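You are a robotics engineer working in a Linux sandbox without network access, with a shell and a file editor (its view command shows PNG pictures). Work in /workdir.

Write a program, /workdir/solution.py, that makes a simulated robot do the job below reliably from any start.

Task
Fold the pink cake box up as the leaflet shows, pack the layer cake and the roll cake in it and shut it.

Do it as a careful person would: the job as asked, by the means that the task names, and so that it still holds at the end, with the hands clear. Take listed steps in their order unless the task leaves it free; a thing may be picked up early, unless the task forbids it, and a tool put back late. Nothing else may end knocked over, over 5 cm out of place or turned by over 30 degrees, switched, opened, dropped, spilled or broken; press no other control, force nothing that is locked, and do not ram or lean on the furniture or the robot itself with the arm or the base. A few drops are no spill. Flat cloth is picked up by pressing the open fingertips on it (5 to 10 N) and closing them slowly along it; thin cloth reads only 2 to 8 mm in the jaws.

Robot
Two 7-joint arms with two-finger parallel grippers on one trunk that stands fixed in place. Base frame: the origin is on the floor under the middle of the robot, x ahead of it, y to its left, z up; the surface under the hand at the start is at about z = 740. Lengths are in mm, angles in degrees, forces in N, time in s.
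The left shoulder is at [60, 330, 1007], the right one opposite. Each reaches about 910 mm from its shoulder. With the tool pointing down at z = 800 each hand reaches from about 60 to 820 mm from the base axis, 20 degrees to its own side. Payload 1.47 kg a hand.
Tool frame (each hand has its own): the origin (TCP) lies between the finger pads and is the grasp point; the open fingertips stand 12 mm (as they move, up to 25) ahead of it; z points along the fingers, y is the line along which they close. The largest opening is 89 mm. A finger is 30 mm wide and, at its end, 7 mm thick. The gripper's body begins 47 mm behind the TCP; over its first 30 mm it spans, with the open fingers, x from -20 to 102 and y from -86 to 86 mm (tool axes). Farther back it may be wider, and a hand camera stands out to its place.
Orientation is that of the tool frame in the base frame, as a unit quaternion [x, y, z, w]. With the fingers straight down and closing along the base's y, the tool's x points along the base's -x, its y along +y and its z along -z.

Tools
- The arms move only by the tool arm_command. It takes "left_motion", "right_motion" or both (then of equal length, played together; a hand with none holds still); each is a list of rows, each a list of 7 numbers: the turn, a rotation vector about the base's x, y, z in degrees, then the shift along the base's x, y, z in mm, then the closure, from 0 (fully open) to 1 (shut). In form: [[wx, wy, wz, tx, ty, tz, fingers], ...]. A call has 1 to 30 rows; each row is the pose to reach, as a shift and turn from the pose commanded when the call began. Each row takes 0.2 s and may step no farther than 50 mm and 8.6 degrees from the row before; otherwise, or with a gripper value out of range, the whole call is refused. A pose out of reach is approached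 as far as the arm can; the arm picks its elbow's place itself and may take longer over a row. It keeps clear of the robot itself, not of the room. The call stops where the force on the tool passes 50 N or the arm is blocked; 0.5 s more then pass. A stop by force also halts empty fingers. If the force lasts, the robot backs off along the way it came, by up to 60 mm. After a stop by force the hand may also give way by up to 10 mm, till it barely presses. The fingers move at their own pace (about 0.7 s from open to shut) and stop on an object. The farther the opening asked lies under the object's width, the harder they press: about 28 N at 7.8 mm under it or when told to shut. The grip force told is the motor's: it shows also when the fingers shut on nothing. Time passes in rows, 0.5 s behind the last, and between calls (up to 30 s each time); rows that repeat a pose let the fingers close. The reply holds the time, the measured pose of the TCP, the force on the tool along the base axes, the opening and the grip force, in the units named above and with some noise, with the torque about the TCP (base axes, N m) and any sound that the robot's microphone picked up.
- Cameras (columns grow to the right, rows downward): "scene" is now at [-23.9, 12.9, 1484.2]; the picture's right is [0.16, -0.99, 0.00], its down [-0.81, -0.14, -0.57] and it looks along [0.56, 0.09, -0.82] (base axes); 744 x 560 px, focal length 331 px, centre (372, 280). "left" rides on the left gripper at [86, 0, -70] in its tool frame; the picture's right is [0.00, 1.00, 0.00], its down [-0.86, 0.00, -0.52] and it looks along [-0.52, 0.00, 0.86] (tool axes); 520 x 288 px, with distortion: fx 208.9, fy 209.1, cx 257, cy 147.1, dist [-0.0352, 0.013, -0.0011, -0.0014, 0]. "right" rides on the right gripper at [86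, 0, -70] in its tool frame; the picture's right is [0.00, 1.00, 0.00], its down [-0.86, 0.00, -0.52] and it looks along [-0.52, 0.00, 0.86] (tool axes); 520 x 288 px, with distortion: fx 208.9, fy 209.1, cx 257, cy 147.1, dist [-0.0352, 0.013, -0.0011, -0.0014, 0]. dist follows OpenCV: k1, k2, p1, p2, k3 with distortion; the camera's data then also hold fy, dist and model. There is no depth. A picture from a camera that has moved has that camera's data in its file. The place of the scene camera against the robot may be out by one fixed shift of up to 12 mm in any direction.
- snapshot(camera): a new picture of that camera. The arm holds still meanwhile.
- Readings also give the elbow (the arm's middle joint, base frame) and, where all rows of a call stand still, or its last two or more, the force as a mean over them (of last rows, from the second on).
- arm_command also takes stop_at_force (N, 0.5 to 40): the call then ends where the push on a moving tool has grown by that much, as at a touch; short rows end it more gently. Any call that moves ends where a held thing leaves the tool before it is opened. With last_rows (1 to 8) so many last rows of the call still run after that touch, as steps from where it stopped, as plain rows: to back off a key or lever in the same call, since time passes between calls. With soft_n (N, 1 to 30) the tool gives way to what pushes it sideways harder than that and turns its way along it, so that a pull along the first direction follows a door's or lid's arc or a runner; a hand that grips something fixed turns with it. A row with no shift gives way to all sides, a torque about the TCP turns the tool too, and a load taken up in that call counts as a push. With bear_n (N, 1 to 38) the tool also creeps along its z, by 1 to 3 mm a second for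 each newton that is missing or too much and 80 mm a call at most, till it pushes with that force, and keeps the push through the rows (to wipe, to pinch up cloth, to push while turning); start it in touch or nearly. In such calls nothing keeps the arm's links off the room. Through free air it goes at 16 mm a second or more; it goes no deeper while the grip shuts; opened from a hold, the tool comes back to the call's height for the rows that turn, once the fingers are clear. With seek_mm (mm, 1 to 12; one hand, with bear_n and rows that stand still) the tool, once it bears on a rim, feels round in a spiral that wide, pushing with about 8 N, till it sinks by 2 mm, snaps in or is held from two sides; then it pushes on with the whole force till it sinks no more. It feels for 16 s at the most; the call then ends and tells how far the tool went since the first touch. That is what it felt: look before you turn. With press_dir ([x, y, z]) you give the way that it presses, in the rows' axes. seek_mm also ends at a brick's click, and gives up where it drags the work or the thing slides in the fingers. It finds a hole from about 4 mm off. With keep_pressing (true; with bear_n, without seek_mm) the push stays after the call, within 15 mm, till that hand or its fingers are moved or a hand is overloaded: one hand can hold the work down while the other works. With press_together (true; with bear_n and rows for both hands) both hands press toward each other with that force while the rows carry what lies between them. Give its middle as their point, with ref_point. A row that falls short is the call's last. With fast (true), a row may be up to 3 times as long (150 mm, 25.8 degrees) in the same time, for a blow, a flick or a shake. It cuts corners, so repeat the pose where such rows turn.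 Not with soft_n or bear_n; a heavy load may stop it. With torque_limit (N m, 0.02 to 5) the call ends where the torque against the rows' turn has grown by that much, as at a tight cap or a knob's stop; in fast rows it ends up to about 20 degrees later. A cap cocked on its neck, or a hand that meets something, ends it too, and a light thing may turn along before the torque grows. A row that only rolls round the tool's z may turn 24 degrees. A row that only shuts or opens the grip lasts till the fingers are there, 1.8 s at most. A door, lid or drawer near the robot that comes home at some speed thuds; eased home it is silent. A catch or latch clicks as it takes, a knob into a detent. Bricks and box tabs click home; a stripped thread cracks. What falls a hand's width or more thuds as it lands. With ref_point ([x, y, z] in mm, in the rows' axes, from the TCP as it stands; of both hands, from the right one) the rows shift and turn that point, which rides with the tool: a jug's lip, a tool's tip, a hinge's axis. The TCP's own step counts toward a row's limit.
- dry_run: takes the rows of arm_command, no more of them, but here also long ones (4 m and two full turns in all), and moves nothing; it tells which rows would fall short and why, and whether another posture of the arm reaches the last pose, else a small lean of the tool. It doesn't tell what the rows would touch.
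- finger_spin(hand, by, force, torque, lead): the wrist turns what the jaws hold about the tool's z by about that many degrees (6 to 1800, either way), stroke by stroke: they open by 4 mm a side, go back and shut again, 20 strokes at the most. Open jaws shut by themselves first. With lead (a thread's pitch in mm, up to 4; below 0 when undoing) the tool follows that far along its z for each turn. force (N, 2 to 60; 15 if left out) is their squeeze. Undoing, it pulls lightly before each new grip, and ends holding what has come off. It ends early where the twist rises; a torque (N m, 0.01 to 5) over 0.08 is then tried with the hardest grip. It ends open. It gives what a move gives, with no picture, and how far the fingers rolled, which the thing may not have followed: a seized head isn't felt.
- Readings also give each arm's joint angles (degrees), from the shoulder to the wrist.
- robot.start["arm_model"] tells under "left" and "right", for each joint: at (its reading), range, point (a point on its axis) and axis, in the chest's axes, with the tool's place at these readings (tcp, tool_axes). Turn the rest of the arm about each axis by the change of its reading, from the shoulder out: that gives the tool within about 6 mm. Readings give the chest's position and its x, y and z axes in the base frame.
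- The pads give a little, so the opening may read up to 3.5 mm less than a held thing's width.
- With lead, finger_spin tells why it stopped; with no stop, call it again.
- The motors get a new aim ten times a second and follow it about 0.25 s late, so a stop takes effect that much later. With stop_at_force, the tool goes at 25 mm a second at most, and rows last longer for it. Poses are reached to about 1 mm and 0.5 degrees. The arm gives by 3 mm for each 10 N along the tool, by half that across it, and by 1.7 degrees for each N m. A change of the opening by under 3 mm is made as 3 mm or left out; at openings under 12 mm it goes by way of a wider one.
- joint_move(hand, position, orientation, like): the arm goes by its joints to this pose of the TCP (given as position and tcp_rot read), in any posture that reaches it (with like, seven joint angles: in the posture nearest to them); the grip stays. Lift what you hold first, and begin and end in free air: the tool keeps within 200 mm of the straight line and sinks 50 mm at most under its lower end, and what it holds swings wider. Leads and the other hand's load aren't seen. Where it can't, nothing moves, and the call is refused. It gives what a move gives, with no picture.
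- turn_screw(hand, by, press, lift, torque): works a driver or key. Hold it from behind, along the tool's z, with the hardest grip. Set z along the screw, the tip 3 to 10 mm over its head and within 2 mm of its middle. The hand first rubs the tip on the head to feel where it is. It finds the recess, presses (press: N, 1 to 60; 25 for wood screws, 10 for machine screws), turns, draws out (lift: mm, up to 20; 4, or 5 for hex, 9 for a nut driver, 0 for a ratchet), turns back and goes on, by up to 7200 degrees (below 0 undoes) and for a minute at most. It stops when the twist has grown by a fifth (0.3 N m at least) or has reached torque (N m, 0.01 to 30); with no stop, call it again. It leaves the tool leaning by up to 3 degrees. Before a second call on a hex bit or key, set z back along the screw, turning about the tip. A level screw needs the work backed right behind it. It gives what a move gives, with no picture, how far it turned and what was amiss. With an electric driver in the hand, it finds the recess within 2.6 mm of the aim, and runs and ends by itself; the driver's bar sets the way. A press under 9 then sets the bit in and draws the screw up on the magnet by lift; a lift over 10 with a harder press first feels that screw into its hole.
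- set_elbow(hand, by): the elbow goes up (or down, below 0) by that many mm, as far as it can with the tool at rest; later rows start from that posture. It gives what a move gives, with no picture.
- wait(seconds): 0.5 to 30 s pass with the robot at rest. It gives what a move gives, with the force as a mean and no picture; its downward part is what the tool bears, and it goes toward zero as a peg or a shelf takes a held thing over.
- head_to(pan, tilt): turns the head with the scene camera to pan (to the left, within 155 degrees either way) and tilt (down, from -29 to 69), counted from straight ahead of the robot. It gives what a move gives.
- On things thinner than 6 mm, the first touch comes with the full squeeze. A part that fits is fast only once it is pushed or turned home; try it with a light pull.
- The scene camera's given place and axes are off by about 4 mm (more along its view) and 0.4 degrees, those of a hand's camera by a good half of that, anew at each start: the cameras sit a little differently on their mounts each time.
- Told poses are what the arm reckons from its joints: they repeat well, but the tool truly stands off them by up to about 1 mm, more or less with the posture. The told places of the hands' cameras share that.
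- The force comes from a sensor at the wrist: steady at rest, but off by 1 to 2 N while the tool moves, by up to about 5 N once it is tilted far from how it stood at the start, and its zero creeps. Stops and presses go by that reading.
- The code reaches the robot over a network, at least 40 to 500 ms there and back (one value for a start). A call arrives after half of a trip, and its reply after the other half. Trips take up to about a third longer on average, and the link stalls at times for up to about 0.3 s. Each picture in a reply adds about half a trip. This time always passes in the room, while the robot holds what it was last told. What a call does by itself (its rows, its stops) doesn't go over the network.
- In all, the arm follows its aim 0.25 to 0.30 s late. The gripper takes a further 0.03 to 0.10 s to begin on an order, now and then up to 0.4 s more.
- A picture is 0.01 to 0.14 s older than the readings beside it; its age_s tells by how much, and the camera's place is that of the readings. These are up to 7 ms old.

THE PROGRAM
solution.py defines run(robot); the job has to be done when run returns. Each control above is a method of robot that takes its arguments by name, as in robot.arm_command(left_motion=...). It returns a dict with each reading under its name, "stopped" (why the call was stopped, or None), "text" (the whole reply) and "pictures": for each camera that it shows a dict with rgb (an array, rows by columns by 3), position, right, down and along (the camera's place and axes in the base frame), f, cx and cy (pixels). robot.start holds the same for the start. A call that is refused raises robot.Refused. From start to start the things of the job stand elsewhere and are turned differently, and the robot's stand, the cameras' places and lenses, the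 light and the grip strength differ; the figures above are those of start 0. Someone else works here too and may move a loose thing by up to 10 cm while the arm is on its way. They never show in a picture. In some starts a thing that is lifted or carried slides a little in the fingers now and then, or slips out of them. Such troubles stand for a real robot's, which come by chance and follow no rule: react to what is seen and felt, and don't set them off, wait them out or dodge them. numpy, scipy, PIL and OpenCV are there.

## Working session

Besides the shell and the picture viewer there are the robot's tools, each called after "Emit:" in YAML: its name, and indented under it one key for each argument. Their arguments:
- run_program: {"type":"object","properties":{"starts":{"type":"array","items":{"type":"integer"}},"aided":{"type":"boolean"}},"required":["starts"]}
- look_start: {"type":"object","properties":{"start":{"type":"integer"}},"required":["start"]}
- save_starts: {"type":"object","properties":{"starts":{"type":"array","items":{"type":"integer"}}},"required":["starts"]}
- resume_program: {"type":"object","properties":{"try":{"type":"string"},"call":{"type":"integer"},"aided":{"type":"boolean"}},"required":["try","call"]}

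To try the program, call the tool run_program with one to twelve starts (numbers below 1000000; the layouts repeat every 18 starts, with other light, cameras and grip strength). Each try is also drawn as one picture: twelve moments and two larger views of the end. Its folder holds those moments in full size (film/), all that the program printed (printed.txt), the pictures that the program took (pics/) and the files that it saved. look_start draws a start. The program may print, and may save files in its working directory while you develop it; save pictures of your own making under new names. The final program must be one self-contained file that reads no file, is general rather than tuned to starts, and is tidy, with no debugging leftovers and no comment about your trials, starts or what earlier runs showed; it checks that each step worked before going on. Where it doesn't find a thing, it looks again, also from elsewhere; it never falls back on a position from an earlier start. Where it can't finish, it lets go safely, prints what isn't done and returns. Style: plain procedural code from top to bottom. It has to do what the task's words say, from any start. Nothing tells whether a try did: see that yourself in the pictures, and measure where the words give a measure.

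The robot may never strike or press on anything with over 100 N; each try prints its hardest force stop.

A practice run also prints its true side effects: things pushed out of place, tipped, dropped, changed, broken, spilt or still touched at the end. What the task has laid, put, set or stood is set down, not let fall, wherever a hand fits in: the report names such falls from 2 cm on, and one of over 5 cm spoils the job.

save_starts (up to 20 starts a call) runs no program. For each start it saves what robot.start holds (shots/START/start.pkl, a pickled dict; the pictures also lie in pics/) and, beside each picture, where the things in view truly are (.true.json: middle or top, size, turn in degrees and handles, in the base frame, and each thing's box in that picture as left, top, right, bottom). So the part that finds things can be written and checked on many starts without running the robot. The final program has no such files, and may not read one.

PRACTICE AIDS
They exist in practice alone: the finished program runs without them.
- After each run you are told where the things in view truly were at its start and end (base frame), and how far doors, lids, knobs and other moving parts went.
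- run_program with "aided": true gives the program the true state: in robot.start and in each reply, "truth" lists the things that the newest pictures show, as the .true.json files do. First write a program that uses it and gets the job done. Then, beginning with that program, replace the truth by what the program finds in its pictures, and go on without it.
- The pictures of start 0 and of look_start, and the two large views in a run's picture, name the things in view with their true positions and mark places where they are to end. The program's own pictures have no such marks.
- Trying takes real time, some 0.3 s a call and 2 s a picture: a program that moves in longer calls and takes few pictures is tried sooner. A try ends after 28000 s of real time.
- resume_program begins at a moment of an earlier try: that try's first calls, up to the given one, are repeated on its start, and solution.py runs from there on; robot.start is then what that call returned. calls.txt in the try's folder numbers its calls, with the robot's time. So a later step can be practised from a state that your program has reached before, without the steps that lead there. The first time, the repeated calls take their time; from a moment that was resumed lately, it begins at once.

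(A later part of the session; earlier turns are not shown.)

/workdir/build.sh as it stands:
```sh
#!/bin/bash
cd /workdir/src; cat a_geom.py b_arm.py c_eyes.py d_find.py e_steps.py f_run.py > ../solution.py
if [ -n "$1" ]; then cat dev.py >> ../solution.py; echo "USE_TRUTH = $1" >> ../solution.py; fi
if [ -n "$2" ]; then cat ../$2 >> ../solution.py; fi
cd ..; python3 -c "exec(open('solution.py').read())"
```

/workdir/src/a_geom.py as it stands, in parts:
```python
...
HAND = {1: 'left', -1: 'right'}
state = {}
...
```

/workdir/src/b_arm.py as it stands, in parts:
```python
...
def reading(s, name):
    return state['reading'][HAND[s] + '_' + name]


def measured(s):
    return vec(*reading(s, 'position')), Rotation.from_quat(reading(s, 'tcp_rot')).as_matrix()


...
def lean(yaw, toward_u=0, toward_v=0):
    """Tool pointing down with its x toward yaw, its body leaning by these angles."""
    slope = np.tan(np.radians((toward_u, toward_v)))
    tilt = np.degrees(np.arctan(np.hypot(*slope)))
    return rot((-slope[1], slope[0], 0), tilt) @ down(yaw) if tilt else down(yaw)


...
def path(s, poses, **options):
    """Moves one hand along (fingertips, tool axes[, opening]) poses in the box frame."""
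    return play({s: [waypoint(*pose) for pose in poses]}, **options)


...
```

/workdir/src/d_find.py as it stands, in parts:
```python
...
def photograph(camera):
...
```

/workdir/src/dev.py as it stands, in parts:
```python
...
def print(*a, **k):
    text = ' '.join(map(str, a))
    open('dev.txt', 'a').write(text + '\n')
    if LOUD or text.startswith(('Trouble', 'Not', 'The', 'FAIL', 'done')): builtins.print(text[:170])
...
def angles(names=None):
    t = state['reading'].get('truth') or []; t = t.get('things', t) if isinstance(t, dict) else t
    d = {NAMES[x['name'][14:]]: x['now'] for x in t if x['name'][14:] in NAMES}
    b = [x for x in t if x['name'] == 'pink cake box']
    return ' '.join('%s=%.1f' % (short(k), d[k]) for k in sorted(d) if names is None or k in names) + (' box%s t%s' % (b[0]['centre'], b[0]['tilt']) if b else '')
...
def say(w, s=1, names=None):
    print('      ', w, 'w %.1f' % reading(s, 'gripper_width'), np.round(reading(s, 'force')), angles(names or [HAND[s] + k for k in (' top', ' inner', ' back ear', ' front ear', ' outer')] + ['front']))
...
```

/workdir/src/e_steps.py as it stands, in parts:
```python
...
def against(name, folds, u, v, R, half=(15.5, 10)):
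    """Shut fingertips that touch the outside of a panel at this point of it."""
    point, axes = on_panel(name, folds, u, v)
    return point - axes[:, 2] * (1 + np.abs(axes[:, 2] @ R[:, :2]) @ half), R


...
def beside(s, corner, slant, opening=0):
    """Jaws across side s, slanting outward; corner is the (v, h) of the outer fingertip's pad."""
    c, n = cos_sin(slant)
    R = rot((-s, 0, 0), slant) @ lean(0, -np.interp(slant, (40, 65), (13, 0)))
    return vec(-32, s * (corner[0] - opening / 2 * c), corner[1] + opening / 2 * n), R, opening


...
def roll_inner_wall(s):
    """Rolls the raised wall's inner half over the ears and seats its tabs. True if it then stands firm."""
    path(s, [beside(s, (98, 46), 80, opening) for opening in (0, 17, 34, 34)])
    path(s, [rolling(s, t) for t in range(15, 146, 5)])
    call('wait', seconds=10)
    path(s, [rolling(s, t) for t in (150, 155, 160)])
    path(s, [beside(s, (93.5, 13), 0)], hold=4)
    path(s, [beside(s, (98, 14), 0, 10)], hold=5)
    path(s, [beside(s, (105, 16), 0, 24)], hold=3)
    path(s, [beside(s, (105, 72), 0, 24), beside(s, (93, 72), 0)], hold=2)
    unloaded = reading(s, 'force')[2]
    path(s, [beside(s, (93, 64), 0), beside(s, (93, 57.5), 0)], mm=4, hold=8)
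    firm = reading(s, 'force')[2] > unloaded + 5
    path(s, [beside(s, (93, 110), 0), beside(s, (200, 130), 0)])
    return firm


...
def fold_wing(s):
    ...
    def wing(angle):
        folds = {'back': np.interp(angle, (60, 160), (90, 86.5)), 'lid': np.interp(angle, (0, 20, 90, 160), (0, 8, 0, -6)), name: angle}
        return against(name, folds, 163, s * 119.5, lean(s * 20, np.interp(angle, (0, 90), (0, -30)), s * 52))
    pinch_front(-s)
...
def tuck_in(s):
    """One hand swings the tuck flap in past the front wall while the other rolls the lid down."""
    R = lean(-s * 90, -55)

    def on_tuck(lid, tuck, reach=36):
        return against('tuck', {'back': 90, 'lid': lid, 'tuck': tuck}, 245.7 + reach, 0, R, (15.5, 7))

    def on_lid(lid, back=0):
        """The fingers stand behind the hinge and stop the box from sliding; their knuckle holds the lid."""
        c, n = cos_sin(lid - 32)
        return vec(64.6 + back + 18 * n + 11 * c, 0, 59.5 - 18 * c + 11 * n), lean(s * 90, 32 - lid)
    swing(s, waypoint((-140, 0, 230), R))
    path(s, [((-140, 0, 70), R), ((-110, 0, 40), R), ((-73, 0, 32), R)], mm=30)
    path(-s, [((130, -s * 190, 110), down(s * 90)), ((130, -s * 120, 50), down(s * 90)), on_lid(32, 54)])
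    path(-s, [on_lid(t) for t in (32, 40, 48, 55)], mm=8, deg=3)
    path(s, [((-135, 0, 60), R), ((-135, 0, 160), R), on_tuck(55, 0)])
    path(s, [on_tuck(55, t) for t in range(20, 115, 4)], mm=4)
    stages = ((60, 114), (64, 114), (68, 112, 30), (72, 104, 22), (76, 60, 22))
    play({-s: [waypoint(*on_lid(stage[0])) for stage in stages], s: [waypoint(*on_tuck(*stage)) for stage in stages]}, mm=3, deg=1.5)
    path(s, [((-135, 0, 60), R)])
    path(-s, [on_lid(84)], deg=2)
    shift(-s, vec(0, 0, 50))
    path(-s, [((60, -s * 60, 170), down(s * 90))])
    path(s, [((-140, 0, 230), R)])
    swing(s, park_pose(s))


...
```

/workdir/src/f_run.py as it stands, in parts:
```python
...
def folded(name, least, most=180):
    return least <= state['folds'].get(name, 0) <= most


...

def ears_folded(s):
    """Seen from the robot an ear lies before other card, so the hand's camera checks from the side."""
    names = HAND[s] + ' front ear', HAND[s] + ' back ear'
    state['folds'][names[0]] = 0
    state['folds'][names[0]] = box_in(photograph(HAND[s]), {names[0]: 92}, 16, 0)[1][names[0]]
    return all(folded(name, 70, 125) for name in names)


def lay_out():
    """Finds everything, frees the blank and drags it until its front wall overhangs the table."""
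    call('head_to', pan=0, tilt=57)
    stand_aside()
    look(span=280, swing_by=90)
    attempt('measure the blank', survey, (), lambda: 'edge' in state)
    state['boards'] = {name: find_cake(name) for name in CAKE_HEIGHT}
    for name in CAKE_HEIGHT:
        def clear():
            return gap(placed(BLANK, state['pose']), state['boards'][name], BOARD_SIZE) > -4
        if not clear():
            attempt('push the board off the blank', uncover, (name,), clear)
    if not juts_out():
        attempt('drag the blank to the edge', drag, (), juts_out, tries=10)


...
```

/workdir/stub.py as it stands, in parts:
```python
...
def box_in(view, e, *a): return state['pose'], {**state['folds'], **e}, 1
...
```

Emit:
resume_program:
  try: "083_start10"
  call: 124
  aided: true

```text
start 10: the program ran to its end; ended at 389 s after 13 calls; force stops 0; side effects: cake box right front ear is still touched; cake box right back ear is still touched; picture: runs/116_start10/film.png
truly, at the start (base frame, mm): pink cake box middle [459.0, -34.0, 741.0], turned -64.0 degrees; layer cake middle [636.0, 352.0, 769.0], turned -112.0 degrees; pink cake box inside top [463.0, -32.0, 742.0], turned -64.0 degrees; roll cake middle [673.0, -283.0, 769.0], turned 68.0 degrees; pink cake box left inner wall middle [377.0, 134.0, 741.0], turned to 0.0 degrees (shut 90.0, open 0.0); pink cake box left wall top middle [391.0, 107.0, 741.0], turned to 0.0 degrees (shut 90.0, open 0.0); pink cake box left back ear middle [488.0, 115.0, 741.0], turned to 0.0 degrees (shut 90.0, open 0.0); pink cake box left outer wall middle [404.0, 78.0, 741.0], turned to 0.0 degrees (shut 90.0, open 0.0); pink cake box left lid wing middle [579.0, 146.0, 741.0], turned to 0.0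 degrees (shut 90.0, open 0.0); pink cake box left front ear middle [324.0, 36.0, 741.0], turned to -0.0 degrees (shut 90.0, open 0.0); pink cake box back wall middle [542.0, 6.0, 741.0], turned to -0.0 degrees (shut 90.0, open 0.0); pink cake box lid middle [624.0, 46.0, 741.0], turned to 0.0 degrees (shut 90.0, open 0.0); pink cake box front wall middle [376.0, -74.0, 741.0], turned to 0.0 degrees (shut 90.0, open 0.0); black work board middle [636.0, 352.0, 746.0], turned -112.0 degrees; pink cake box tuck flap middle [704.0, 85.0, 741.0], turned to -0.0 degrees (shut 90.0, open 0.0); pink cake box right back ear middle [594.0, -104.0, 741.0], turned to 0.0 degrees (shut 90.0, open 0.0)
truly, at the end (base frame, mm): pink cake box middle [421.0, -2.0, 741.0], turned -91.0 degrees; layer cake middle [636.0, 352.0, 769.0], turned -112.0 degrees; pink cake box inside top [425.0, -2.0, 742.0], turned -91.0 degrees; roll cake middle [673.0, -283.0, 769.0], turned 68.0 degrees; pink cake box right back ear middle [454.0, -95.0, 768.0], turned to 90.2 degrees (shut 90.0, open 0.0); pink cake box right front ear middle [383.0, -94.0, 770.0], turned to 90.1 degrees (shut 90.0, open 0.0); pink cake box right outer wall middle [419.0, -127.0, 741.0], turned to 0.7 degrees (shut 90.0, open 0.0); pink cake box left wall top middle [422.0, 91.0, 799.0], turned to 89.6 degrees (shut 90.0, open 0.0); pink cake box right wall top middle [418.0, -158.0, 742.0], turned to 0.7 degrees (shut 90.0, open 0.0); pink cake box left inner wall middle [422.0, 89.0, 770.0], turned to 90.7 degrees (shut 90.0, open 0.0); pink cake box left outer wall middle [422.0, 94.0, 770.0], turned to 90.3 degrees (shut 90.0, open 0.0); pink cake box left back ear middle [456.0, 91.0, 768.0], turned to 90.2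 degrees (shut 90.0, open 0.0); pink cake box right inner wall middle [418.0, -189.0, 743.0], turned to 0.4 degrees (shut 90.0, open 0.0); pink cake box front wall middle [355.0, -1.0, 770.0], turned to 86.9 degrees (shut 90.0, open 0.0); pink cake box back wall middle [483.0, -2.0, 770.0], turned to 91.3 degrees (shut 90.0, open 0.0); pink cake box lid middle [482.0, -2.0, 861.0], turned to -1.0 degrees (shut 90.0, open 0.0)
truly, parts that move: pink cake box left inner wall turns from 90 (shut) to 0 (open) degrees: 0 at the start, 0 to 106.1 on the way, 90.7 at the end; pink cake box left wall top turns from 90 (shut) to 0 (open) degrees: 0 at the start, 0 to 89.6 on the way, 89.6 at the end; pink cake box left back ear turns from 90 (shut) to 0 (open) degrees: 0 at the start, 0 to 90.2 on the way, 90.2 at the end; pink cake box left outer wall turns from 90 (shut) to 0 (open) degrees: 0 at the start, 0 to 90.5 on the way, 90.3 at the end; pink cake box left lid wing turns from 90 (shut) to 0 (open) degrees: 0 at the start, -1.3 to 0 on the way, -1.3 at the end; pink cake box left front ear turns from 90 (shut) to 0 (open) degrees: -0 at the start, -0 to -0 on the way, -0 at the end; pink cake box back wall turns from 90 (shut) to 0 (open) degrees: -0 at the start, -0 to 91.4 on the way, 91.3 at the end; pink cake box lid turns from 90 (shut) to 0 (open) degrees: 0 at the start, -1 to 0 on the way, -1 at the end
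       now w 24.5 [-0.  0. -0.] LI=104.8 LO=89.7 LT=74.3 box[420.0, -1.0, 741.0] t0
       squeeze w 6.3 [ 1. -1. -0.] LI=106.1 LO=89.8 LT=74.2 box[420.0, -1.0, 741.0] t0
       17 w 6.3 [-1.  0.  2.] LI=106.1 LO=89.8 LT=74.2 box[420.0, -1.0, 741.0] t0
       16 w 6.3 [-3.  2. 10.] LI=106.0 LO=89.8 LT=74.3 box[420.0, -1.0, 741.0] t0
       15 w 6.3 [-6.  4. 16.] LI=105.9 LO=89.8 LT=74.4 box[420.0, -1.0, 741.0] t0
       14 w 6.3 [-6.  5. 19.] LI=105.7 LO=90.0 LT=74.6 box[420.0, -1.0, 741.0] t0
       13 w 6.3 [-7.  6. 24.] LI=105.1 LO=90.2 LT=75.3 box[420.0, -1.0, 741.0] t0
       11 w 6.3 [-10.   8.  30.] LI=101.2 LO=90.3 LT=79.2 box[420.0, -2.0, 741.0] t0
       10 w 10.5 [-0.  0.  0.] LI=98.7 LO=90.2 LT=80.5 box[420.0, -1.0, 741.0] t0
       above w 0.0 [-0.  0.  0.] LI=98.5 LO=90.1 LT=80.7 box[420.0, -1.0, 741.0] t0
       press w 0.0 [-6.  5. 19.] LI=90.7 LO=90.5 LT=89.6 box[421.0, -2.0, 741.0] t0
       off w 0.0 [ 0.  0. -0.] LI=90.7 LO=90.3 LT=89.6 box[421.0, -2.0, 741.0] t0
```

```bash
cd /workdir && cat > x1.py <<'E'
def fold_side(s):
    N = ['left outer', 'left top', 'left inner']
    photograph('scene'); say('now', s, N)
    state[s] = (*measured(s), reading(s, 'gripper_width'))
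    path(s, [beside(s, (105, 24), 0, 24)])
    path(s, [beside(s, (93.5, 24), 0)], hold=4); say('squeeze', s, N)
    for h in (20, 18, 16, 14, 12, 10):
        path(s, [beside(s, (93.5, h), 0)], hold=1, mm=1); say(h, s, N)
    path(s, [beside(s, (98, 11), 0, 10)], hold=5); say(10, s, N)
    path(s, [beside(s, (105, 16), 0, 24), beside(s, (105, 72), 0, 24), beside(s, (93, 72), 0)], hold=2); say('above', s, N)
    path(s, [beside(s, (93, 64), 0), beside(s, (93, 57.5), 0)], mm=4, hold=8); say('press', s, N)
    path(s, [beside(s, (93, 64), 0)], hold=2); say('off', s, N)
    raise Enough
E
python3 rs.py 083_start10 'fold the left wall' '' x1.py
```

```text
call 108 t 309.2 after straighten the front wall
```

Emit:
resume_program:
  try: "083_start10"
  call: 124
  aided: true

```text
start 10: the program ran to its end; ended at 390 s after 13 calls; force stops 0; side effects: cake box right front ear is still touched; cake box right back ear is still touched; picture: runs/117_start10/film.png
truly, at the start (base frame, mm): pink cake box middle [459.0, -34.0, 741.0], turned -64.0 degrees; layer cake middle [636.0, 352.0, 769.0], turned -112.0 degrees; pink cake box inside top [463.0, -32.0, 742.0], turned -64.0 degrees; roll cake middle [673.0, -283.0, 769.0], turned 68.0 degrees; pink cake box left inner wall middle [377.0, 134.0, 741.0], turned to 0.0 degrees (shut 90.0, open 0.0); pink cake box left wall top middle [391.0, 107.0, 741.0], turned to 0.0 degrees (shut 90.0, open 0.0); pink cake box left back ear middle [488.0, 115.0, 741.0], turned to 0.0 degrees (shut 90.0, open 0.0); pink cake box left outer wall middle [404.0, 78.0, 741.0], turned to 0.0 degrees (shut 90.0, open 0.0); pink cake box left lid wing middle [579.0, 146.0, 741.0], turned to 0.0 degrees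 (shut 90.0, open 0.0); pink cake box left front ear middle [324.0, 36.0, 741.0], turned to -0.0 degrees (shut 90.0, open 0.0); pink cake box back wall middle [542.0, 6.0, 741.0], turned to -0.0 degrees (shut 90.0, open 0.0); pink cake box lid middle [624.0, 46.0, 741.0], turned to 0.0 degrees (shut 90.0, open 0.0); pink cake box front wall middle [376.0, -74.0, 741.0], turned to 0.0 degrees (shut 90.0, open 0.0); black work board middle [636.0, 352.0, 746.0], turned -112.0 degrees; pink cake box tuck flap middle [704.0, 85.0, 741.0], turned to -0.0 degrees (shut 90.0, open 0.0); pink cake box right back ear middle [594.0, -104.0, 741.0], turned to 0.0 degrees (shut 90.0, open 0.0)
truly, at the end (base frame, mm): pink cake box middle [420.0, -1.0, 741.0], turned -91.0 degrees; layer cake middle [636.0, 352.0, 769.0], turned -112.0 degrees; pink cake box inside top [424.0, -2.0, 742.0], turned -91.0 degrees; roll cake middle [673.0, -283.0, 769.0], turned 68.0 degrees; pink cake box right back ear middle [454.0, -95.0, 768.0], turned to 90.3 degrees (shut 90.0, open 0.0); pink cake box right front ear middle [382.0, -94.0, 770.0], turned to 90.2 degrees (shut 90.0, open 0.0); pink cake box right outer wall middle [419.0, -126.0, 741.0], turned to 0.7 degrees (shut 90.0, open 0.0); pink cake box left wall top middle [422.0, 92.0, 799.0], turned to 89.6 degrees (shut 90.0, open 0.0); pink cake box right wall top middle [418.0, -158.0, 742.0], turned to 0.7 degrees (shut 90.0, open 0.0); pink cake box left inner wall middle [422.0, 90.0, 770.0], turned to 90.7 degrees (shut 90.0, open 0.0); pink cake box left outer wall middle [422.0, 94.0, 770.0], turned to 90.3 degrees (shut 90.0, open 0.0); pink cake box left back ear middle [456.0, 91.0, 768.0], turned to 90.1 degrees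 (shut 90.0, open 0.0); pink cake box right inner wall middle [418.0, -189.0, 743.0], turned to 0.4 degrees (shut 90.0, open 0.0); pink cake box back wall middle [483.0, -2.0, 770.0], turned to 91.3 degrees (shut 90.0, open 0.0); pink cake box front wall middle [355.0, -1.0, 770.0], turned to 86.9 degrees (shut 90.0, open 0.0); pink cake box lid middle [482.0, -2.0, 861.0], turned to -1.0 degrees (shut 90.0, open 0.0)
truly, parts that move: pink cake box left inner wall turns from 90 (shut) to 0 (open) degrees: 0 at the start, 0 to 106 on the way, 90.7 at the end; pink cake box left wall top turns from 90 (shut) to 0 (open) degrees: 0 at the start, 0 to 89.6 on the way, 89.6 at the end; pink cake box left back ear turns from 90 (shut) to 0 (open) degrees: 0 at the start, 0 to 90.1 on the way, 90.1 at the end; pink cake box left outer wall turns from 90 (shut) to 0 (open) degrees: 0 at the start, 0 to 90.5 on the way, 90.3 at the end; pink cake box left lid wing turns from 90 (shut) to 0 (open) degrees: 0 at the start, -1.3 to 0 on the way, -1.3 at the end; pink cake box left front ear turns from 90 (shut) to 0 (open) degrees: -0 at the start, -0 to -0 on the way, -0 at the end; pink cake box back wall turns from 90 (shut) to 0 (open) degrees: -0 at the start, -0 to 91.4 on the way, 91.3 at the end; pink cake box lid turns from 90 (shut) to 0 (open) degrees: 0 at the start, -1 to 0 on the way, -1 at the end
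       now w 24.5 [-0.  0. -0.] LI=104.8 LO=89.7 LT=74.3 box[420.0, -1.0, 741.0] t0
       squeeze w 6.3 [ 0.  0. -0.] LI=106.0 LO=89.8 LT=74.3 box[420.0, -1.0, 741.0] t0
       20 w 6.3 [-6.  7. 19.] LI=106.0 LO=90.0 LT=74.3 box[420.0, -2.0, 741.0] t0
       18 w 6.3 [-11.   8.  28.] LI=104.9 LO=90.3 LT=75.4 box[420.0, -2.0, 741.0] t0
       16 w 6.3 [-11.   8.  31.] LI=92.6 LO=90.4 LT=87.9 box[420.0, -2.0, 741.0] t0
       14 w 6.3 [-10.   9.  34.] LI=92.2 LO=90.4 LT=88.2 box[421.0, -2.0, 741.0] t0
       12 w 6.3 [-10.   9.  34.] LI=91.8 LO=90.4 LT=88.7 box[421.0, -2.0, 741.0] t0
       10 w 6.3 [-8.  9. 33.] LI=91.2 LO=90.3 LT=89.3 box[421.0, -3.0, 741.0] t0
       10 w 10.5 [-0.  0.  0.] LI=90.9 LO=90.3 LT=89.5 box[420.0, -1.0, 741.0] t0
       above w 0.0 [-0.  0.  0.] LI=90.9 LO=90.2 LT=89.5 box[420.0, -1.0, 741.0] t0
       press w 0.0 [-6.  6. 19.] LI=90.8 LO=90.5 LT=89.6 box[421.0, -2.0, 741.0] t0
       off w 0.0 [-0.  0. -0.] LI=90.7 LO=90.3 LT=89.6 box[420.0, -2.0, 741.0] t0
```

```bash
cd /workdir && grep -o "shut [0-9]*)" runs/083_start*/dev.txt | sed 's/runs.083_//; s/.dev.txt//' | tr '\n' ' '; cat > x1.py <<'E'
def fold_side(s):
    N = ['left outer', 'left top', 'left inner']
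    photograph('scene'); say('now', s, N)
    state[s] = (*measured(s), reading(s, 'gripper_width'))
    path(s, [beside(s, (105, 24), 0, 24)])
    path(s, [beside(s, (95.5, 24), 0, 4)], hold=4); say('squeeze %.1f' % reading(s, 'gripper_force'), s, N)
    for h in (20, 18, 16, 14, 12, 10):
        path(s, [beside(s, (95.5, h), 0, 4)], hold=1, mm=1); say(h, s, N)
    path(s, [beside(s, (98, 11), 0, 10)], hold=5); say(10, s, N)
    path(s, [beside(s, (93.5, 24), 0)], hold=4); say('squeeze %.1f' % reading(s, 'gripper_force'), s, N)
    raise Enough
E
python3 rs.py 083_start10 'fold the left wall' '' x1.py
```

```text
start0:shut 22) start0:shut 18) start10:shut 18) start10:shut 22) start11:shut 18) start11:shut 20) start12:shut 23) start12:shut 23) start13:shut 23) start13:shut 20) start14:shut 16) start14:shut 17) start15:shut 23) start15:shut 23) start3:shut 20) start3:shut 19) start6:shut 21) start6:shut 22) start7:shut 22) start7:shut 18) start9:shut 19) start9:shut 20) call 108 t 309.2 after straighten the front wall
```

Emit:
resume_program:
  try: "083_start10"
  call: 124
  aided: true

```text
start 10: the program ran to its end; ended at 385 s after 11 calls; force stops 0; side effects: cake box is still touched; cake box right front ear is still touched; cake box right back ear is still touched; cake box left side is still touched; cake box left inner is still touched; picture: runs/118_start10/film.png
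truly, at the start (base frame, mm): pink cake box middle [459.0, -34.0, 741.0], turned -64.0 degrees; layer cake middle [636.0, 352.0, 769.0], turned -112.0 degrees; pink cake box inside top [463.0, -32.0, 742.0], turned -64.0 degrees; roll cake middle [673.0, -283.0, 769.0], turned 68.0 degrees; pink cake box left inner wall middle [377.0, 134.0, 741.0], turned to 0.0 degrees (shut 90.0, open 0.0); pink cake box left wall top middle [391.0, 107.0, 741.0], turned to 0.0 degrees (shut 90.0, open 0.0); pink cake box left back ear middle [488.0, 115.0, 741.0], turned to 0.0 degrees (shut 90.0, open 0.0); pink cake box left outer wall middle [404.0, 78.0, 741.0], turned to 0.0 degrees (shut 90.0, open 0.0); pink cake box left lid wing middle [579.0, 146.0, 741.0], turned to 0.0 degrees (shut 90.0, open 0.0); pink cake box left front ear middle [324.0, 36.0, 741.0], turned to -0.0 degrees (shut 90.0, open 0.0); pink cake box back wall middle [542.0, 6.0, 741.0], turned to -0.0 degrees (shut 90.0, open 0.0); pink cake box lid middle [624.0, 46.0, 741.0], turned to 0.0 degrees (shut 90.0, open 0.0); pink cake box front wall middle [376.0, -74.0, 741.0], turned to 0.0 degrees (shut 90.0, open 0.0); black work board middle [636.0, 352.0, 746.0], turned -112.0 degrees; pink cake box tuck flap middle [704.0, 85.0, 741.0], turned to -0.0 degrees (shut 90.0, open 0.0); pink cake box right back ear middle [594.0, -104.0, 741.0], turned to 0.0 degrees (shut 90.0, open 0.0)
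truly, at the end (base frame, mm): pink cake box middle [420.0, 1.0, 746.0], turned -90.0 degrees; layer cake middle [636.0, 352.0, 769.0], turned -112.0 degrees; pink cake box inside top [424.0, 1.0, 747.0], turned -90.0 degrees; roll cake middle [673.0, -283.0, 769.0], turned 68.0 degrees; pink cake box right back ear middle [455.0, -94.0, 769.0], turned to 90.1 degrees (shut 90.0, open 0.0); pink cake box right front ear middle [383.0, -94.0, 772.0], turned to 90.2 degrees (shut 90.0, open 0.0); pink cake box left inner wall middle [420.0, 91.0, 780.0], turned to 94.9 degrees (shut 90.0, open 0.0); pink cake box left outer wall middle [420.0, 95.0, 779.0], turned to 89.6 degrees (shut 90.0, open 0.0); pink cake box right outer wall middle [420.0, -124.0, 742.0], turned to 1.0 degrees (shut 90.0, open 0.0); pink cake box left wall top middle [420.0, 92.0, 808.0], turned to 85.6 degrees (shut 90.0, open 0.0); pink cake box right wall top middle [420.0, -156.0, 741.0], turned to 0.7 degrees (shut 90.0, open 0.0); pink cake box left back ear middle [455.0, 93.0, 777.0], turned to 89.6 degrees (shut 90.0, open 0.0); pink cake box front wall middle [355.0, 0.0, 775.0], turned to 86.8 degrees (shut 90.0, open 0.0); pink cake box right inner wall middle [420.0, -186.0, 741.0], turned to 0.4 degrees (shut 90.0, open 0.0); pink cake box back wall middle [483.0, -1.0, 775.0], turned to 91.3 degrees (shut 90.0, open 0.0); pink cake box left lid wing middle [483.0, 105.0, 873.0], turned to -1.3 degrees (shut 90.0, open 0.0)
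truly, parts that move: pink cake box left inner wall turns from 90 (shut) to 0 (open) degrees: 0 at the start, 0 to 105.8 on the way, 94.9 at the end; pink cake box left wall top turns from 90 (shut) to 0 (open) degrees: 0 at the start, 0 to 85.9 on the way, 85.6 at the end; pink cake box left back ear turns from 90 (shut) to 0 (open) degrees: 0 at the start, 0 to 89.8 on the way, 89.6 at the end; pink cake box left outer wall turns from 90 (shut) to 0 (open) degrees: 0 at the start, 0 to 90.3 on the way, 89.6 at the end; pink cake box left lid wing turns from 90 (shut) to 0 (open) degrees: 0 at the start, -1.3 to 0 on the way, -1.3 at the end; pink cake box left front ear turns from 90 (shut) to 0 (open) degrees: -0 at the start, -0 to -0 on the way, -0 at the end; pink cake box back wall turns from 90 (shut) to 0 (open) degrees: -0 at the start, -0 to 91.4 on the way, 91.3 at the end; pink cake box lid turns from 90 (shut) to 0 (open) degrees: 0 at the start, 0 to 0 on the way, 0 at the end
       now w 24.5 [-0.  0. -0.] LI=104.8 LO=89.7 LT=74.3 box[420.0, -1.0, 741.0] t0
       squeeze 8.9 w 6.3 [ 0. -0. -0.] LI=105.8 LO=89.8 LT=74.4 box[420.0, -1.0, 741.0] t0
       20 w 6.3 [-3.  4. 11.] LI=105.2 LO=89.9 LT=75.1 box[420.0, -1.0, 741.0] t0
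       18 w 6.3 [-2.  2. 11.] LI=100.8 LO=90.3 LT=79.6 box[420.0, -1.0, 741.0] t0
       16 w 6.3 [-1.  2. 12.] LI=99.0 LO=90.3 LT=81.4 box[420.0, -1.0, 741.0] t0
       14 w 6.3 [-1.  2. 12.] LI=97.4 LO=90.3 LT=83.0 box[420.0, -2.0, 741.0] t0
       12 w 6.3 [-1.  3. 12.] LI=96.1 LO=90.2 LT=84.3 box[420.0, -2.0, 741.0] t0
       10 w 6.3 [-1.  3. 12.] LI=94.9 LO=90.2 LT=85.5 box[420.0, -2.0, 741.0] t0
       10 w 9.4 [-0.  0. -0.] LI=93.3 LO=90.2 LT=85.9 box[420.0, -2.0, 741.0] t0
       squeeze 28.3 w 6.6 [ 1.  1. -7.] LI=94.9 LO=89.6 LT=85.6 box[420.0, 1.0, 746.0] t2
```

```bash
cd /workdir && python3 - <<'E'
p='src/e_steps.py'; s=open(p).read()
s=s.replace("""    path(s, [beside(s, (98, 14), 0, 10)], hold=5)
    path(s, [beside(s, (105, 16), 0, 24)], hold=3)
""","""    path(s, [beside(s, (98, 14), 0, 10)], hold=5)
    # A lighter grip that slides down the wall takes the tabs into their slots.
    path(s, [beside(s, (101.5, 26), 0, 16)], hold=2)
    path(s, [beside(s, (94.5, 26), 0, 2)], hold=4)
    path(s, [beside(s, (94.5, 11), 0, 2)], mm=1.5)
    path(s, [beside(s, (98, 12), 0, 10)], hold=4)
    path(s, [beside(s, (105, 16), 0, 24)], hold=3)
""")
s=s.replace("for t in (32, 40, 48, 55)], mm=8, deg=3)","for t in (32, 40, 46, 51)], mm=8, deg=3)")
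open(p,'w').write(s)
p='src/f_run.py'; s=open(p).read()
old=s[s.index('def ears_folded'):s.index('def lay_out')]
new='''def ears_folded(s):
    """Seen from the robot the front ear lies before other card, so the hand's camera checks that it doesn't stick out."""
    front, back = HAND[s] + ' front ear', HAND[s] + ' back ear'
    state['folds'][front] = 0
    sticks_out = box_in(photograph(HAND[s]), {front: 92}, 16, 0)[1][front] < 42
    state['folds'][front] = 0 if sticks_out else 92
    return not sticks_out and folded(back, 70, 125)


'''
s=s.replace(old,new)
open(p,'w').write(s)
E
cat > x1.py <<'E'
_path = path
def path(s, poses, **k):
    if len(poses) < 15: return _path(s, poses, **k)
    for i in range(0, len(poses), 2):
        r = _path(s, poses[i:i+2], **k); print(HAND[s], (i - 1) * 10, np.round(poses[i:i+2][-1][0]), np.round(reading(s, 'force')), angles(['lid', 'back', 'left wing']))
    return r
E
python3 rs.py 083_start13 'fold the left wing' 'fold the right wing' x1.py; grep -E "survey|wing|win " runs/083_start*/dev.txt | cut -c10-140
```

```text
call 181 t 484.6 after fold the tuck flap
start0/dev.txt:     survey [ 0.9  1.6 -0.4] edge 301.0 corr [-4.   1.2 -8.  -0. ]
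start0/dev.txt: 501 fold the left wing [442.  61.   0.] err [-4.7  0.3 -0.2] LW=100/99 back=nan/84 lid=nan/6
start0/dev.txt: 533 fold the right win [437.  61.   0.] err [-3.4  0.3 -0.8] RW=99/92 back=nan/84 lid=nan/6
start10/dev.txt:     survey [0.1 1.4 0.1] edge 299.5 corr [ 8.8 -5.2  5.5 -0.1]
start10/dev.txt: 529 fold the left wing [442.  -2.  -1.] err [-1.5  0.9  0.2] LW=93/93 back=nan/87 lid=nan/-2
start10/dev.txt: 564 fold the right win [440.  -3.  -1.] err [-2.9  1.5  0.4] RW=98/98 back=nan/84 lid=nan/2
start11/dev.txt:     survey [-1.  -0.8  0.2] edge 257.5 corr [  0.9 -16.    2.9   0.6]
start11/dev.txt: 502 fold the left wing [439.  -2.   1.] err [-4.4 -2.5  0.3] LW=100/94 back=nan/84 lid=nan/5
start11/dev.txt: 533 fold the right win [434.  -1.   1.] err [-3.1 -2.8  0.8] RW=96/96 back=nan/84 lid=nan/6
start12/dev.txt:     survey [-0.1 -0.1  0.2] edge 304.0 corr [15.1 -2.1 -5.9  0.1]
start12/dev.txt: 538 fold the left wing [443.   0.   0.] err [-1.9  0.  -0.3] LW=98/96 back=nan/84 lid=nan/6
start12/dev.txt: 569 fold the right win [441.  -1.   0.] err [-2.4  1.  -0.2] RW=98/100 back=nan/84 lid=nan/6
start13/dev.txt:     survey [ 0.4  3.4 -0.4] edge 299.5 corr [ 3.5  9.  -5.  -0.4]
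start13/dev.txt: 517 fold the left wing [444.  -5.  -1.] err [-1.6  3.1 -0.9] LW=73/72 back=nan/84 lid=nan/6
start13/dev.txt: 548 fold the left wing [441.  -5.  -2.] err [-1.6  2.8 -0.2] LW=95/94 back=nan/92 lid=nan/-6
start13/dev.txt: 580 fold the right win [439.  -6.  -2.] err [-1.5  3.4 -0.4] RW=101/94 back=nan/64 lid=nan/32
start14/dev.txt:     survey [1.1 0.1 0.1] edge 353.0 corr [ 8.4  7.5 -7.1 -0.3]
start14/dev.txt: 509 fold the left wing [461.  -2.   0.] err [-2.1  0.7 -0.8] LW=97/94 back=nan/84 lid=nan/6
start14/dev.txt: 542 fold the right win [458.  -3.  -1.] err [-0.4  1.3  0.1] RW=100/98 back=nan/76 lid=nan/18
start15/dev.txt:     survey [0.8 1.9 0.2] edge 250.0 corr [-8.  11.8  2.8 -0.2]
start15/dev.txt: 615 fold the left wing [442.  -4.  -1.] err [-0.4  2.4 -0.6] LW=72/70 back=nan/84 lid=nan/8
start15/dev.txt: 651 fold the left wing [440.  -5.  -2.] err [-0.7  2.8  0. ] LW=92/90 back=nan/84 lid=nan/1
start15/dev.txt: 685 fold the right win [439.  -6.  -2.] err [ 0.3  2.6 -0.3] RW=101/97 back=nan/84 lid=nan/2
start16/dev.txt:     survey [0.1 1.1 0.2] edge 347.0 corr [ 2.5 -5.1 -0.5 -0.1]
start3/dev.txt:     survey [ 0.4 -0.6  0. ] edge 350.5 corr [-0.2 -8.5  8.4  0.3]
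start3/dev.txt: 562 fold the left wing [461.   2.   1.] err [-0.7 -1.6 -0.6] LW=nan/97 back=nan/84 lid=nan/6
start3/dev.txt: 596 fold the right win [460.   1.   0.] err [-0.4 -0.6  0.6] RW=97/99 back=nan/84 lid=nan/6
start6/dev.txt:     survey [-0.1 -1.6 -0.1] edge 351.5 corr [  4.2  -3.2 -10.2  -0.4]
start6/dev.txt: 549 fold the left wing [460.   0.  -2.] err [-2.3 -0.9 -0.4] LW=98/96 back=nan/84 lid=nan/6
start6/dev.txt: 585 fold the right win [457.  -1.  -3.] err [-1.4 -1.4 -0.1] RW=99/95 back=nan/84 lid=nan/7
start7/dev.txt:     survey [1.6 0.2 0.3] edge 352.5 corr [14.2  4.  11.2 -0.1]
start7/dev.txt: 517 fold the left wing [466.  -1.  -1.] err [ 0.  -0.9 -0.8] LW=97/94 back=nan/84 lid=nan/4
start7/dev.txt: 548 fold the right win [464.  -2.  -2.] err [ 1.4 -0.6 -0.3] RW=99/96 back=nan/83 lid=nan/7
start9/dev.txt:     survey [-0.5 -0.4  0. ] edge 247.0 corr [ 4.  -2.2 -0.9 -0.1]
start9/dev.txt: 490 fold the left wing [443.   7.   0.] err [-2.9 -1.6 -0.4] LW=98/96 back=nan/84 lid=nan/6
start9/dev.txt: 522 fold the right win [441.   6.   0.] err [-2.7 -0.4 -0.1] RW=98/99 back=nan/84 lid=nan/6
```

Emit:
resume_program:
  try: "083_start13"
  call: 181
  aided: true

```text
start 13: the program ran to its end; ended at 522 s after 18 calls; force stops 0; side effects: none; picture: runs/119_start13/film.png
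truly, at the start (base frame, mm): pink cake box middle [447.0, -61.0, 741.0], turned -110.0 degrees; layer cake middle [680.0, 242.0, 769.0], turned -165.0 degrees; pink cake box inside top [451.0, -63.0, 742.0], turned -110.0 degrees; roll cake middle [637.0, -284.0, 771.0], turned 15.0 degrees; black work board middle [680.0, 242.0, 746.0], turned -165.0 degrees; pink cake box left inner wall middle [511.0, 115.0, 741.0], turned to -0.0 degrees (shut 90.0, open 0.0); pink cake box left wall top middle [501.0, 86.0, 741.0], turned to -0.0 degrees (shut 90.0, open 0.0); pink cake box left outer wall middle [490.0, 56.0, 741.0], turned to 0.1 degrees (shut 90.0, open 0.0); pink cake box right outer wall middle [404.0, -179.0, 741.0], turned to -0.0 degrees (shut 90.0, open 0.0); pink cake box right wall top middle [394.0, -208.0, 741.0], turned to 0.0 degrees (shut 90.0, open 0.0); pink cake box left back ear middle [574.0, 22.0, 741.0], turned to -0.0 degrees (shut 90.0, open 0.0); pink cake box right inner wall middle [383.0, -237.0, 741.0], turned to 0.0 degrees (shut 90.0, open 0.0); pink cake box right back ear middle [491.0, -207.0, 741.0], turned to -0.0 degrees (shut 90.0, open 0.0); pink cake box right front ear middle [320.0, -144.0, 741.0], turned to -0.0 degrees (shut 90.0, open 0.0); pink cake box left front ear middle [403.0, 84.0, 741.0], turned to 0.0 degrees (shut 90.0, open 0.0); pink cake box back wall middle [534.0, -93.0, 741.0], turned to 0.0 degrees (shut 90.0, open 0.0)
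truly, at the end (base frame, mm): pink cake box middle [444.0, -3.0, 741.0], turned -91.0 degrees; layer cake middle [680.0, 242.0, 769.0], turned -165.0 degrees; pink cake box inside top [448.0, -3.0, 742.0], turned -91.0 degrees; roll cake middle [644.0, -314.0, 769.0], turned 14.0 degrees; pink cake box right lid wing middle [509.0, -113.0, 864.0], turned to -0.7 degrees (shut 90.0, open 0.0); pink cake box left lid wing middle [490.0, 80.0, 865.0], turned to 99.2 degrees (shut 90.0, open 0.0); pink cake box right wall top middle [442.0, -97.0, 799.0], turned to 88.8 degrees (shut 90.0, open 0.0); pink cake box left wall top middle [445.0, 91.0, 799.0], turned to 88.6 degrees (shut 90.0, open 0.0); pink cake box right outer wall middle [442.0, -99.0, 770.0], turned to 89.5 degrees (shut 90.0, open 0.0); pink cake box left outer wall middle [445.0, 93.0, 770.0], turned to 89.6 degrees (shut 90.0, open 0.0); pink cake box right inner wall middle [442.0, -94.0, 771.0], turned to 90.5 degrees (shut 90.0, open 0.0); pink cake box left front ear middle [410.0, 91.0, 768.0], turned to 89.6 degrees (shut 90.0, open 0.0); pink cake box left inner wall middle [445.0, 88.0, 771.0], turned to 91.1 degrees (shut 90.0, open 0.0); pink cake box left back ear middle [481.0, 90.0, 769.0], turned to 89.6 degrees (shut 90.0, open 0.0); pink cake box tuck flap middle [494.0, -4.0, 942.0], turned to 46.6 degrees (shut 90.0, open 0.0); pink cake box lid middle [510.0, -4.0, 861.0], turned to -1.3 degrees (shut 90.0, open 0.0)
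truly, parts that move: pink cake box left inner wall turns from 90 (shut) to 0 (open) degrees: -0 at the start, -0 to 106.9 on the way, 91.1 at the end; pink cake box left wall top turns from 90 (shut) to 0 (open) degrees: -0 at the start, -0 to 101.8 on the way, 88.6 at the end; pink cake box left outer wall turns from 90 (shut) to 0 (open) degrees: 0.1 at the start, -0.5 to 90.5 on the way, 89.6 at the end; pink cake box right outer wall turns from 90 (shut) to 0 (open) degrees: -0 at the start, -0 to 90.5 on the way, 89.5 at the end; pink cake box right wall top turns from 90 (shut) to 0 (open) degrees: 0 at the start, -0.2 to 103.1 on the way, 88.8 at the end; pink cake box left back ear turns from 90 (shut) to 0 (open) degrees: -0 at the start, -1.2 to 163.1 on the way, 89.6 at the end; pink cake box right inner wall turns from 90 (shut) to 0 (open) degrees: 0 at the start, 0 to 108.3 on the way, 90.5 at the end; pink cake box right back ear turns from 90 (shut) to 0 (open) degrees: -0 at the start, -2.8 to 162.9 on the way, 89.6 at the end
left -10 [103. 120. 100.] [-0.  0.  0.] back=89.7 LW=0.1 box[443.0, -3.0, 741.0] t0
left 10 [ 73. 122. 101.] [ 1. -0.  0.] LW=4.2 box[442.0, -3.0, 741.0] t0
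left 30 [ 56. 123. 100.] [2. 0. 1.] back=91.3 LW=17.1 box[443.0, -2.0, 741.0] t0
left 50 [ 46. 120.  99.] [2. 0. 1.] LW=32.9 box[443.0, -2.0, 742.0] t1
left 70 [ 38. 113. 100.] [2. 1. 1.] LW=52.5 box[443.0, -3.0, 742.0] t1
left 90 [ 33. 100. 101.] [1. 1. 0.] LW=79.3 box[443.0, -3.0, 742.0] t1
left 110 [ 35.  83. 102.] [0. 1. 0.] LW=108.2 lid=3.3 box[444.0, -3.0, 742.0] t0
left 130 [ 39.  75. 103.] [ 0.  4. -0.] LW=113.7 lid=2.2 box[445.0, -5.0, 742.0] t0
left 150 [ 45.  67. 104.] [0. 6. 0.] LW=124.4 lid=-0.3 box[446.0, -8.0, 742.0] t0
left 170 [ 54.  59. 103.] [-1.  1.  0.] LW=164.6 lid=-6.1 box[445.0, -4.0, 741.0] t0
 521 fold the left wing [444.  -3.  -1.] err [-1.3  3.2 -0.4] LW=99/98 back=nan/92 lid=nan/-6
```

```bash
cd /workdir && python3 - <<'E'
p='src/e_steps.py'; s=open(p).read()
s=s.replace("        return against(name, folds, 163, s * 119.5, lean(s * 20, np.interp(angle, (0, 90), (0, -30)), s * 52))",
"        R = lean(s * 20, np.interp(angle, (0, 90), (0, -30)), s * 52)\n        return against(name, folds, 163, s * np.interp(angle, (90, 125), (119.5, 126)), R)")
open(p,'w').write(s)
E
cat > x1.py <<'E'
_path = path
def path(s, poses, **k):
    if len(poses) < 15: return _path(s, poses, **k)
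    for part in (poses[:15], poses[15:17], poses[17:]):
        r = _path(s, part, **k); print(HAND[s], np.round(part[-1][0]), np.round(reading(s, 'force')), angles(['lid', 'back', HAND[s] + ' wing']))
    return r
E
python3 rs.py 083_start13 'fold the left wing' 'pack the layer cake' x1.py
```

```text
call 181 t 484.6 after fold the tuck flap
```

Emit:
resume_program:
  try: "083_start13"
  call: 181
  aided: true

```text
start 13: the program ran to its end; ended at 567 s after 26 calls; force stops 0; side effects: none; picture: runs/120_start13/film.png
truly, at the start (base frame, mm): pink cake box middle [447.0, -61.0, 741.0], turned -110.0 degrees; layer cake middle [680.0, 242.0, 769.0], turned -165.0 degrees; pink cake box inside top [451.0, -63.0, 742.0], turned -110.0 degrees; roll cake middle [637.0, -284.0, 771.0], turned 15.0 degrees; black work board middle [680.0, 242.0, 746.0], turned -165.0 degrees; pink cake box left inner wall middle [511.0, 115.0, 741.0], turned to -0.0 degrees (shut 90.0, open 0.0); pink cake box left wall top middle [501.0, 86.0, 741.0], turned to -0.0 degrees (shut 90.0, open 0.0); pink cake box left outer wall middle [490.0, 56.0, 741.0], turned to 0.1 degrees (shut 90.0, open 0.0); pink cake box right outer wall middle [404.0, -179.0, 741.0], turned to -0.0 degrees (shut 90.0, open 0.0); pink cake box right wall top middle [394.0, -208.0, 741.0], turned to 0.0 degrees (shut 90.0, open 0.0); pink cake box left back ear middle [574.0, 22.0, 741.0], turned to -0.0 degrees (shut 90.0, open 0.0); pink cake box right inner wall middle [383.0, -237.0, 741.0], turned to 0.0 degrees (shut 90.0, open 0.0); pink cake box right back ear middle [491.0, -207.0, 741.0], turned to -0.0 degrees (shut 90.0, open 0.0); pink cake box right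 front ear middle [320.0, -144.0, 741.0], turned to -0.0 degrees (shut 90.0, open 0.0); pink cake box left front ear middle [403.0, 84.0, 741.0], turned to 0.0 degrees (shut 90.0, open 0.0); pink cake box back wall middle [534.0, -93.0, 741.0], turned to 0.0 degrees (shut 90.0, open 0.0)
truly, at the end (base frame, mm): pink cake box middle [442.0, -3.0, 741.0], turned -92.0 degrees; layer cake middle [680.0, 242.0, 769.0], turned -165.0 degrees; pink cake box inside top [446.0, -3.0, 742.0], turned -92.0 degrees; roll cake middle [635.0, -276.0, 769.0], turned 14.0 degrees; pink cake box right lid wing middle [485.0, -87.0, 864.0], turned to 102.5 degrees (shut 90.0, open 0.0); pink cake box left lid wing middle [490.0, 79.0, 864.0], turned to 101.8 degrees (shut 90.0, open 0.0); pink cake box right wall top middle [440.0, -97.0, 799.0], turned to 88.9 degrees (shut 90.0, open 0.0); pink cake box left wall top middle [445.0, 91.0, 799.0], turned to 88.5 degrees (shut 90.0, open 0.0); pink cake box right outer wall middle [440.0, -99.0, 770.0], turned to 89.5 degrees (shut 90.0, open 0.0); pink cake box right front ear middle [404.0, -95.0, 769.0], turned to 89.6 degrees (shut 90.0, open 0.0); pink cake box right inner wall middle [440.0, -94.0, 771.0], turned to 90.4 degrees (shut 90.0, open 0.0); pink cake box left outer wall middle [445.0, 93.0, 770.0], turned to 89.5 degrees (shut 90.0, open 0.0); pink cake box left front ear middle [410.0, 92.0, 769.0], turned to 89.6 degrees (shut 90.0, open 0.0); pink cake box left inner wall middle [445.0, 88.0, 771.0], turned to 90.9 degrees (shut 90.0, open 0.0); pink cake box tuck flap middle [493.0, -4.0, 942.0], turned to 46.5 degrees (shut 90.0, open 0.0); pink cake box lid middle [509.0, -5.0, 861.0], turned to -1.0 degrees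 (shut 90.0, open 0.0)
truly, parts that move: pink cake box left inner wall turns from 90 (shut) to 0 (open) degrees: -0 at the start, -0 to 91.3 on the way, 90.9 at the end; pink cake box left wall top turns from 90 (shut) to 0 (open) degrees: -0 at the start, -0 to 88.7 on the way, 88.5 at the end; pink cake box left outer wall turns from 90 (shut) to 0 (open) degrees: 0.1 at the start, 0.1 to 89.6 on the way, 89.5 at the end; pink cake box right outer wall turns from 90 (shut) to 0 (open) degrees: -0 at the start, -0 to 89.6 on the way, 89.5 at the end; pink cake box right wall top turns from 90 (shut) to 0 (open) degrees: 0 at the start, 0 to 88.9 on the way, 88.9 at the end; pink cake box left back ear turns from 90 (shut) to 0 (open) degrees: -0 at the start, -0 to -0 on the way, -0 at the end; pink cake box right inner wall turns from 90 (shut) to 0 (open) degrees: 0 at the start, 0 to 90.5 on the way, 90.4 at the end; pink cake box right back ear turns from 90 (shut) to 0 (open) degrees: -0 at the start, -0 to -0 on the way, -0 at the end
left [ 32.  76. 103.] [0. 3. 0.] LW=112.8 lid=2.7 box[445.0, -4.0, 742.0] t1
left [ 38.  66. 104.] [-0.  2.  0.] LW=135.9 lid=-2.1 box[445.0, -4.0, 741.0] t0
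left [ 53.  52. 103.] [-1.  1.  1.] back=87.7 LW=170.0 lid=-5.6 box[444.0, -3.0, 741.0] t0
 517 fold the left wing [444.  -3.  -1.] err [-1.7  3.4 -0.8] LW=102/99 back=nan/84 lid=-1/6
right [ 32. -76. 103.] [ 0. -3. -0.] lid=1.7 RW=118.8 box[443.0, -1.0, 743.0] t1
right [ 38. -66. 104.] [-1. -1.  1.] lid=-2.4 RW=141.2 box[443.0, -2.0, 742.0] t0
right [ 53. -52. 103.] [-1. -0.  1.] back=88.3 lid=-4.4 RW=172.0 box[443.0, -2.0, 742.0] t1
 552 fold the right win [442.  -3.  -2.] err [-1.2  3.1 -0.2] RW=102/98 back=nan/84 lid=-1/6
 566 push the board bac [442.  -3.  -2.] err [-1.   3.6 -0.4]
```

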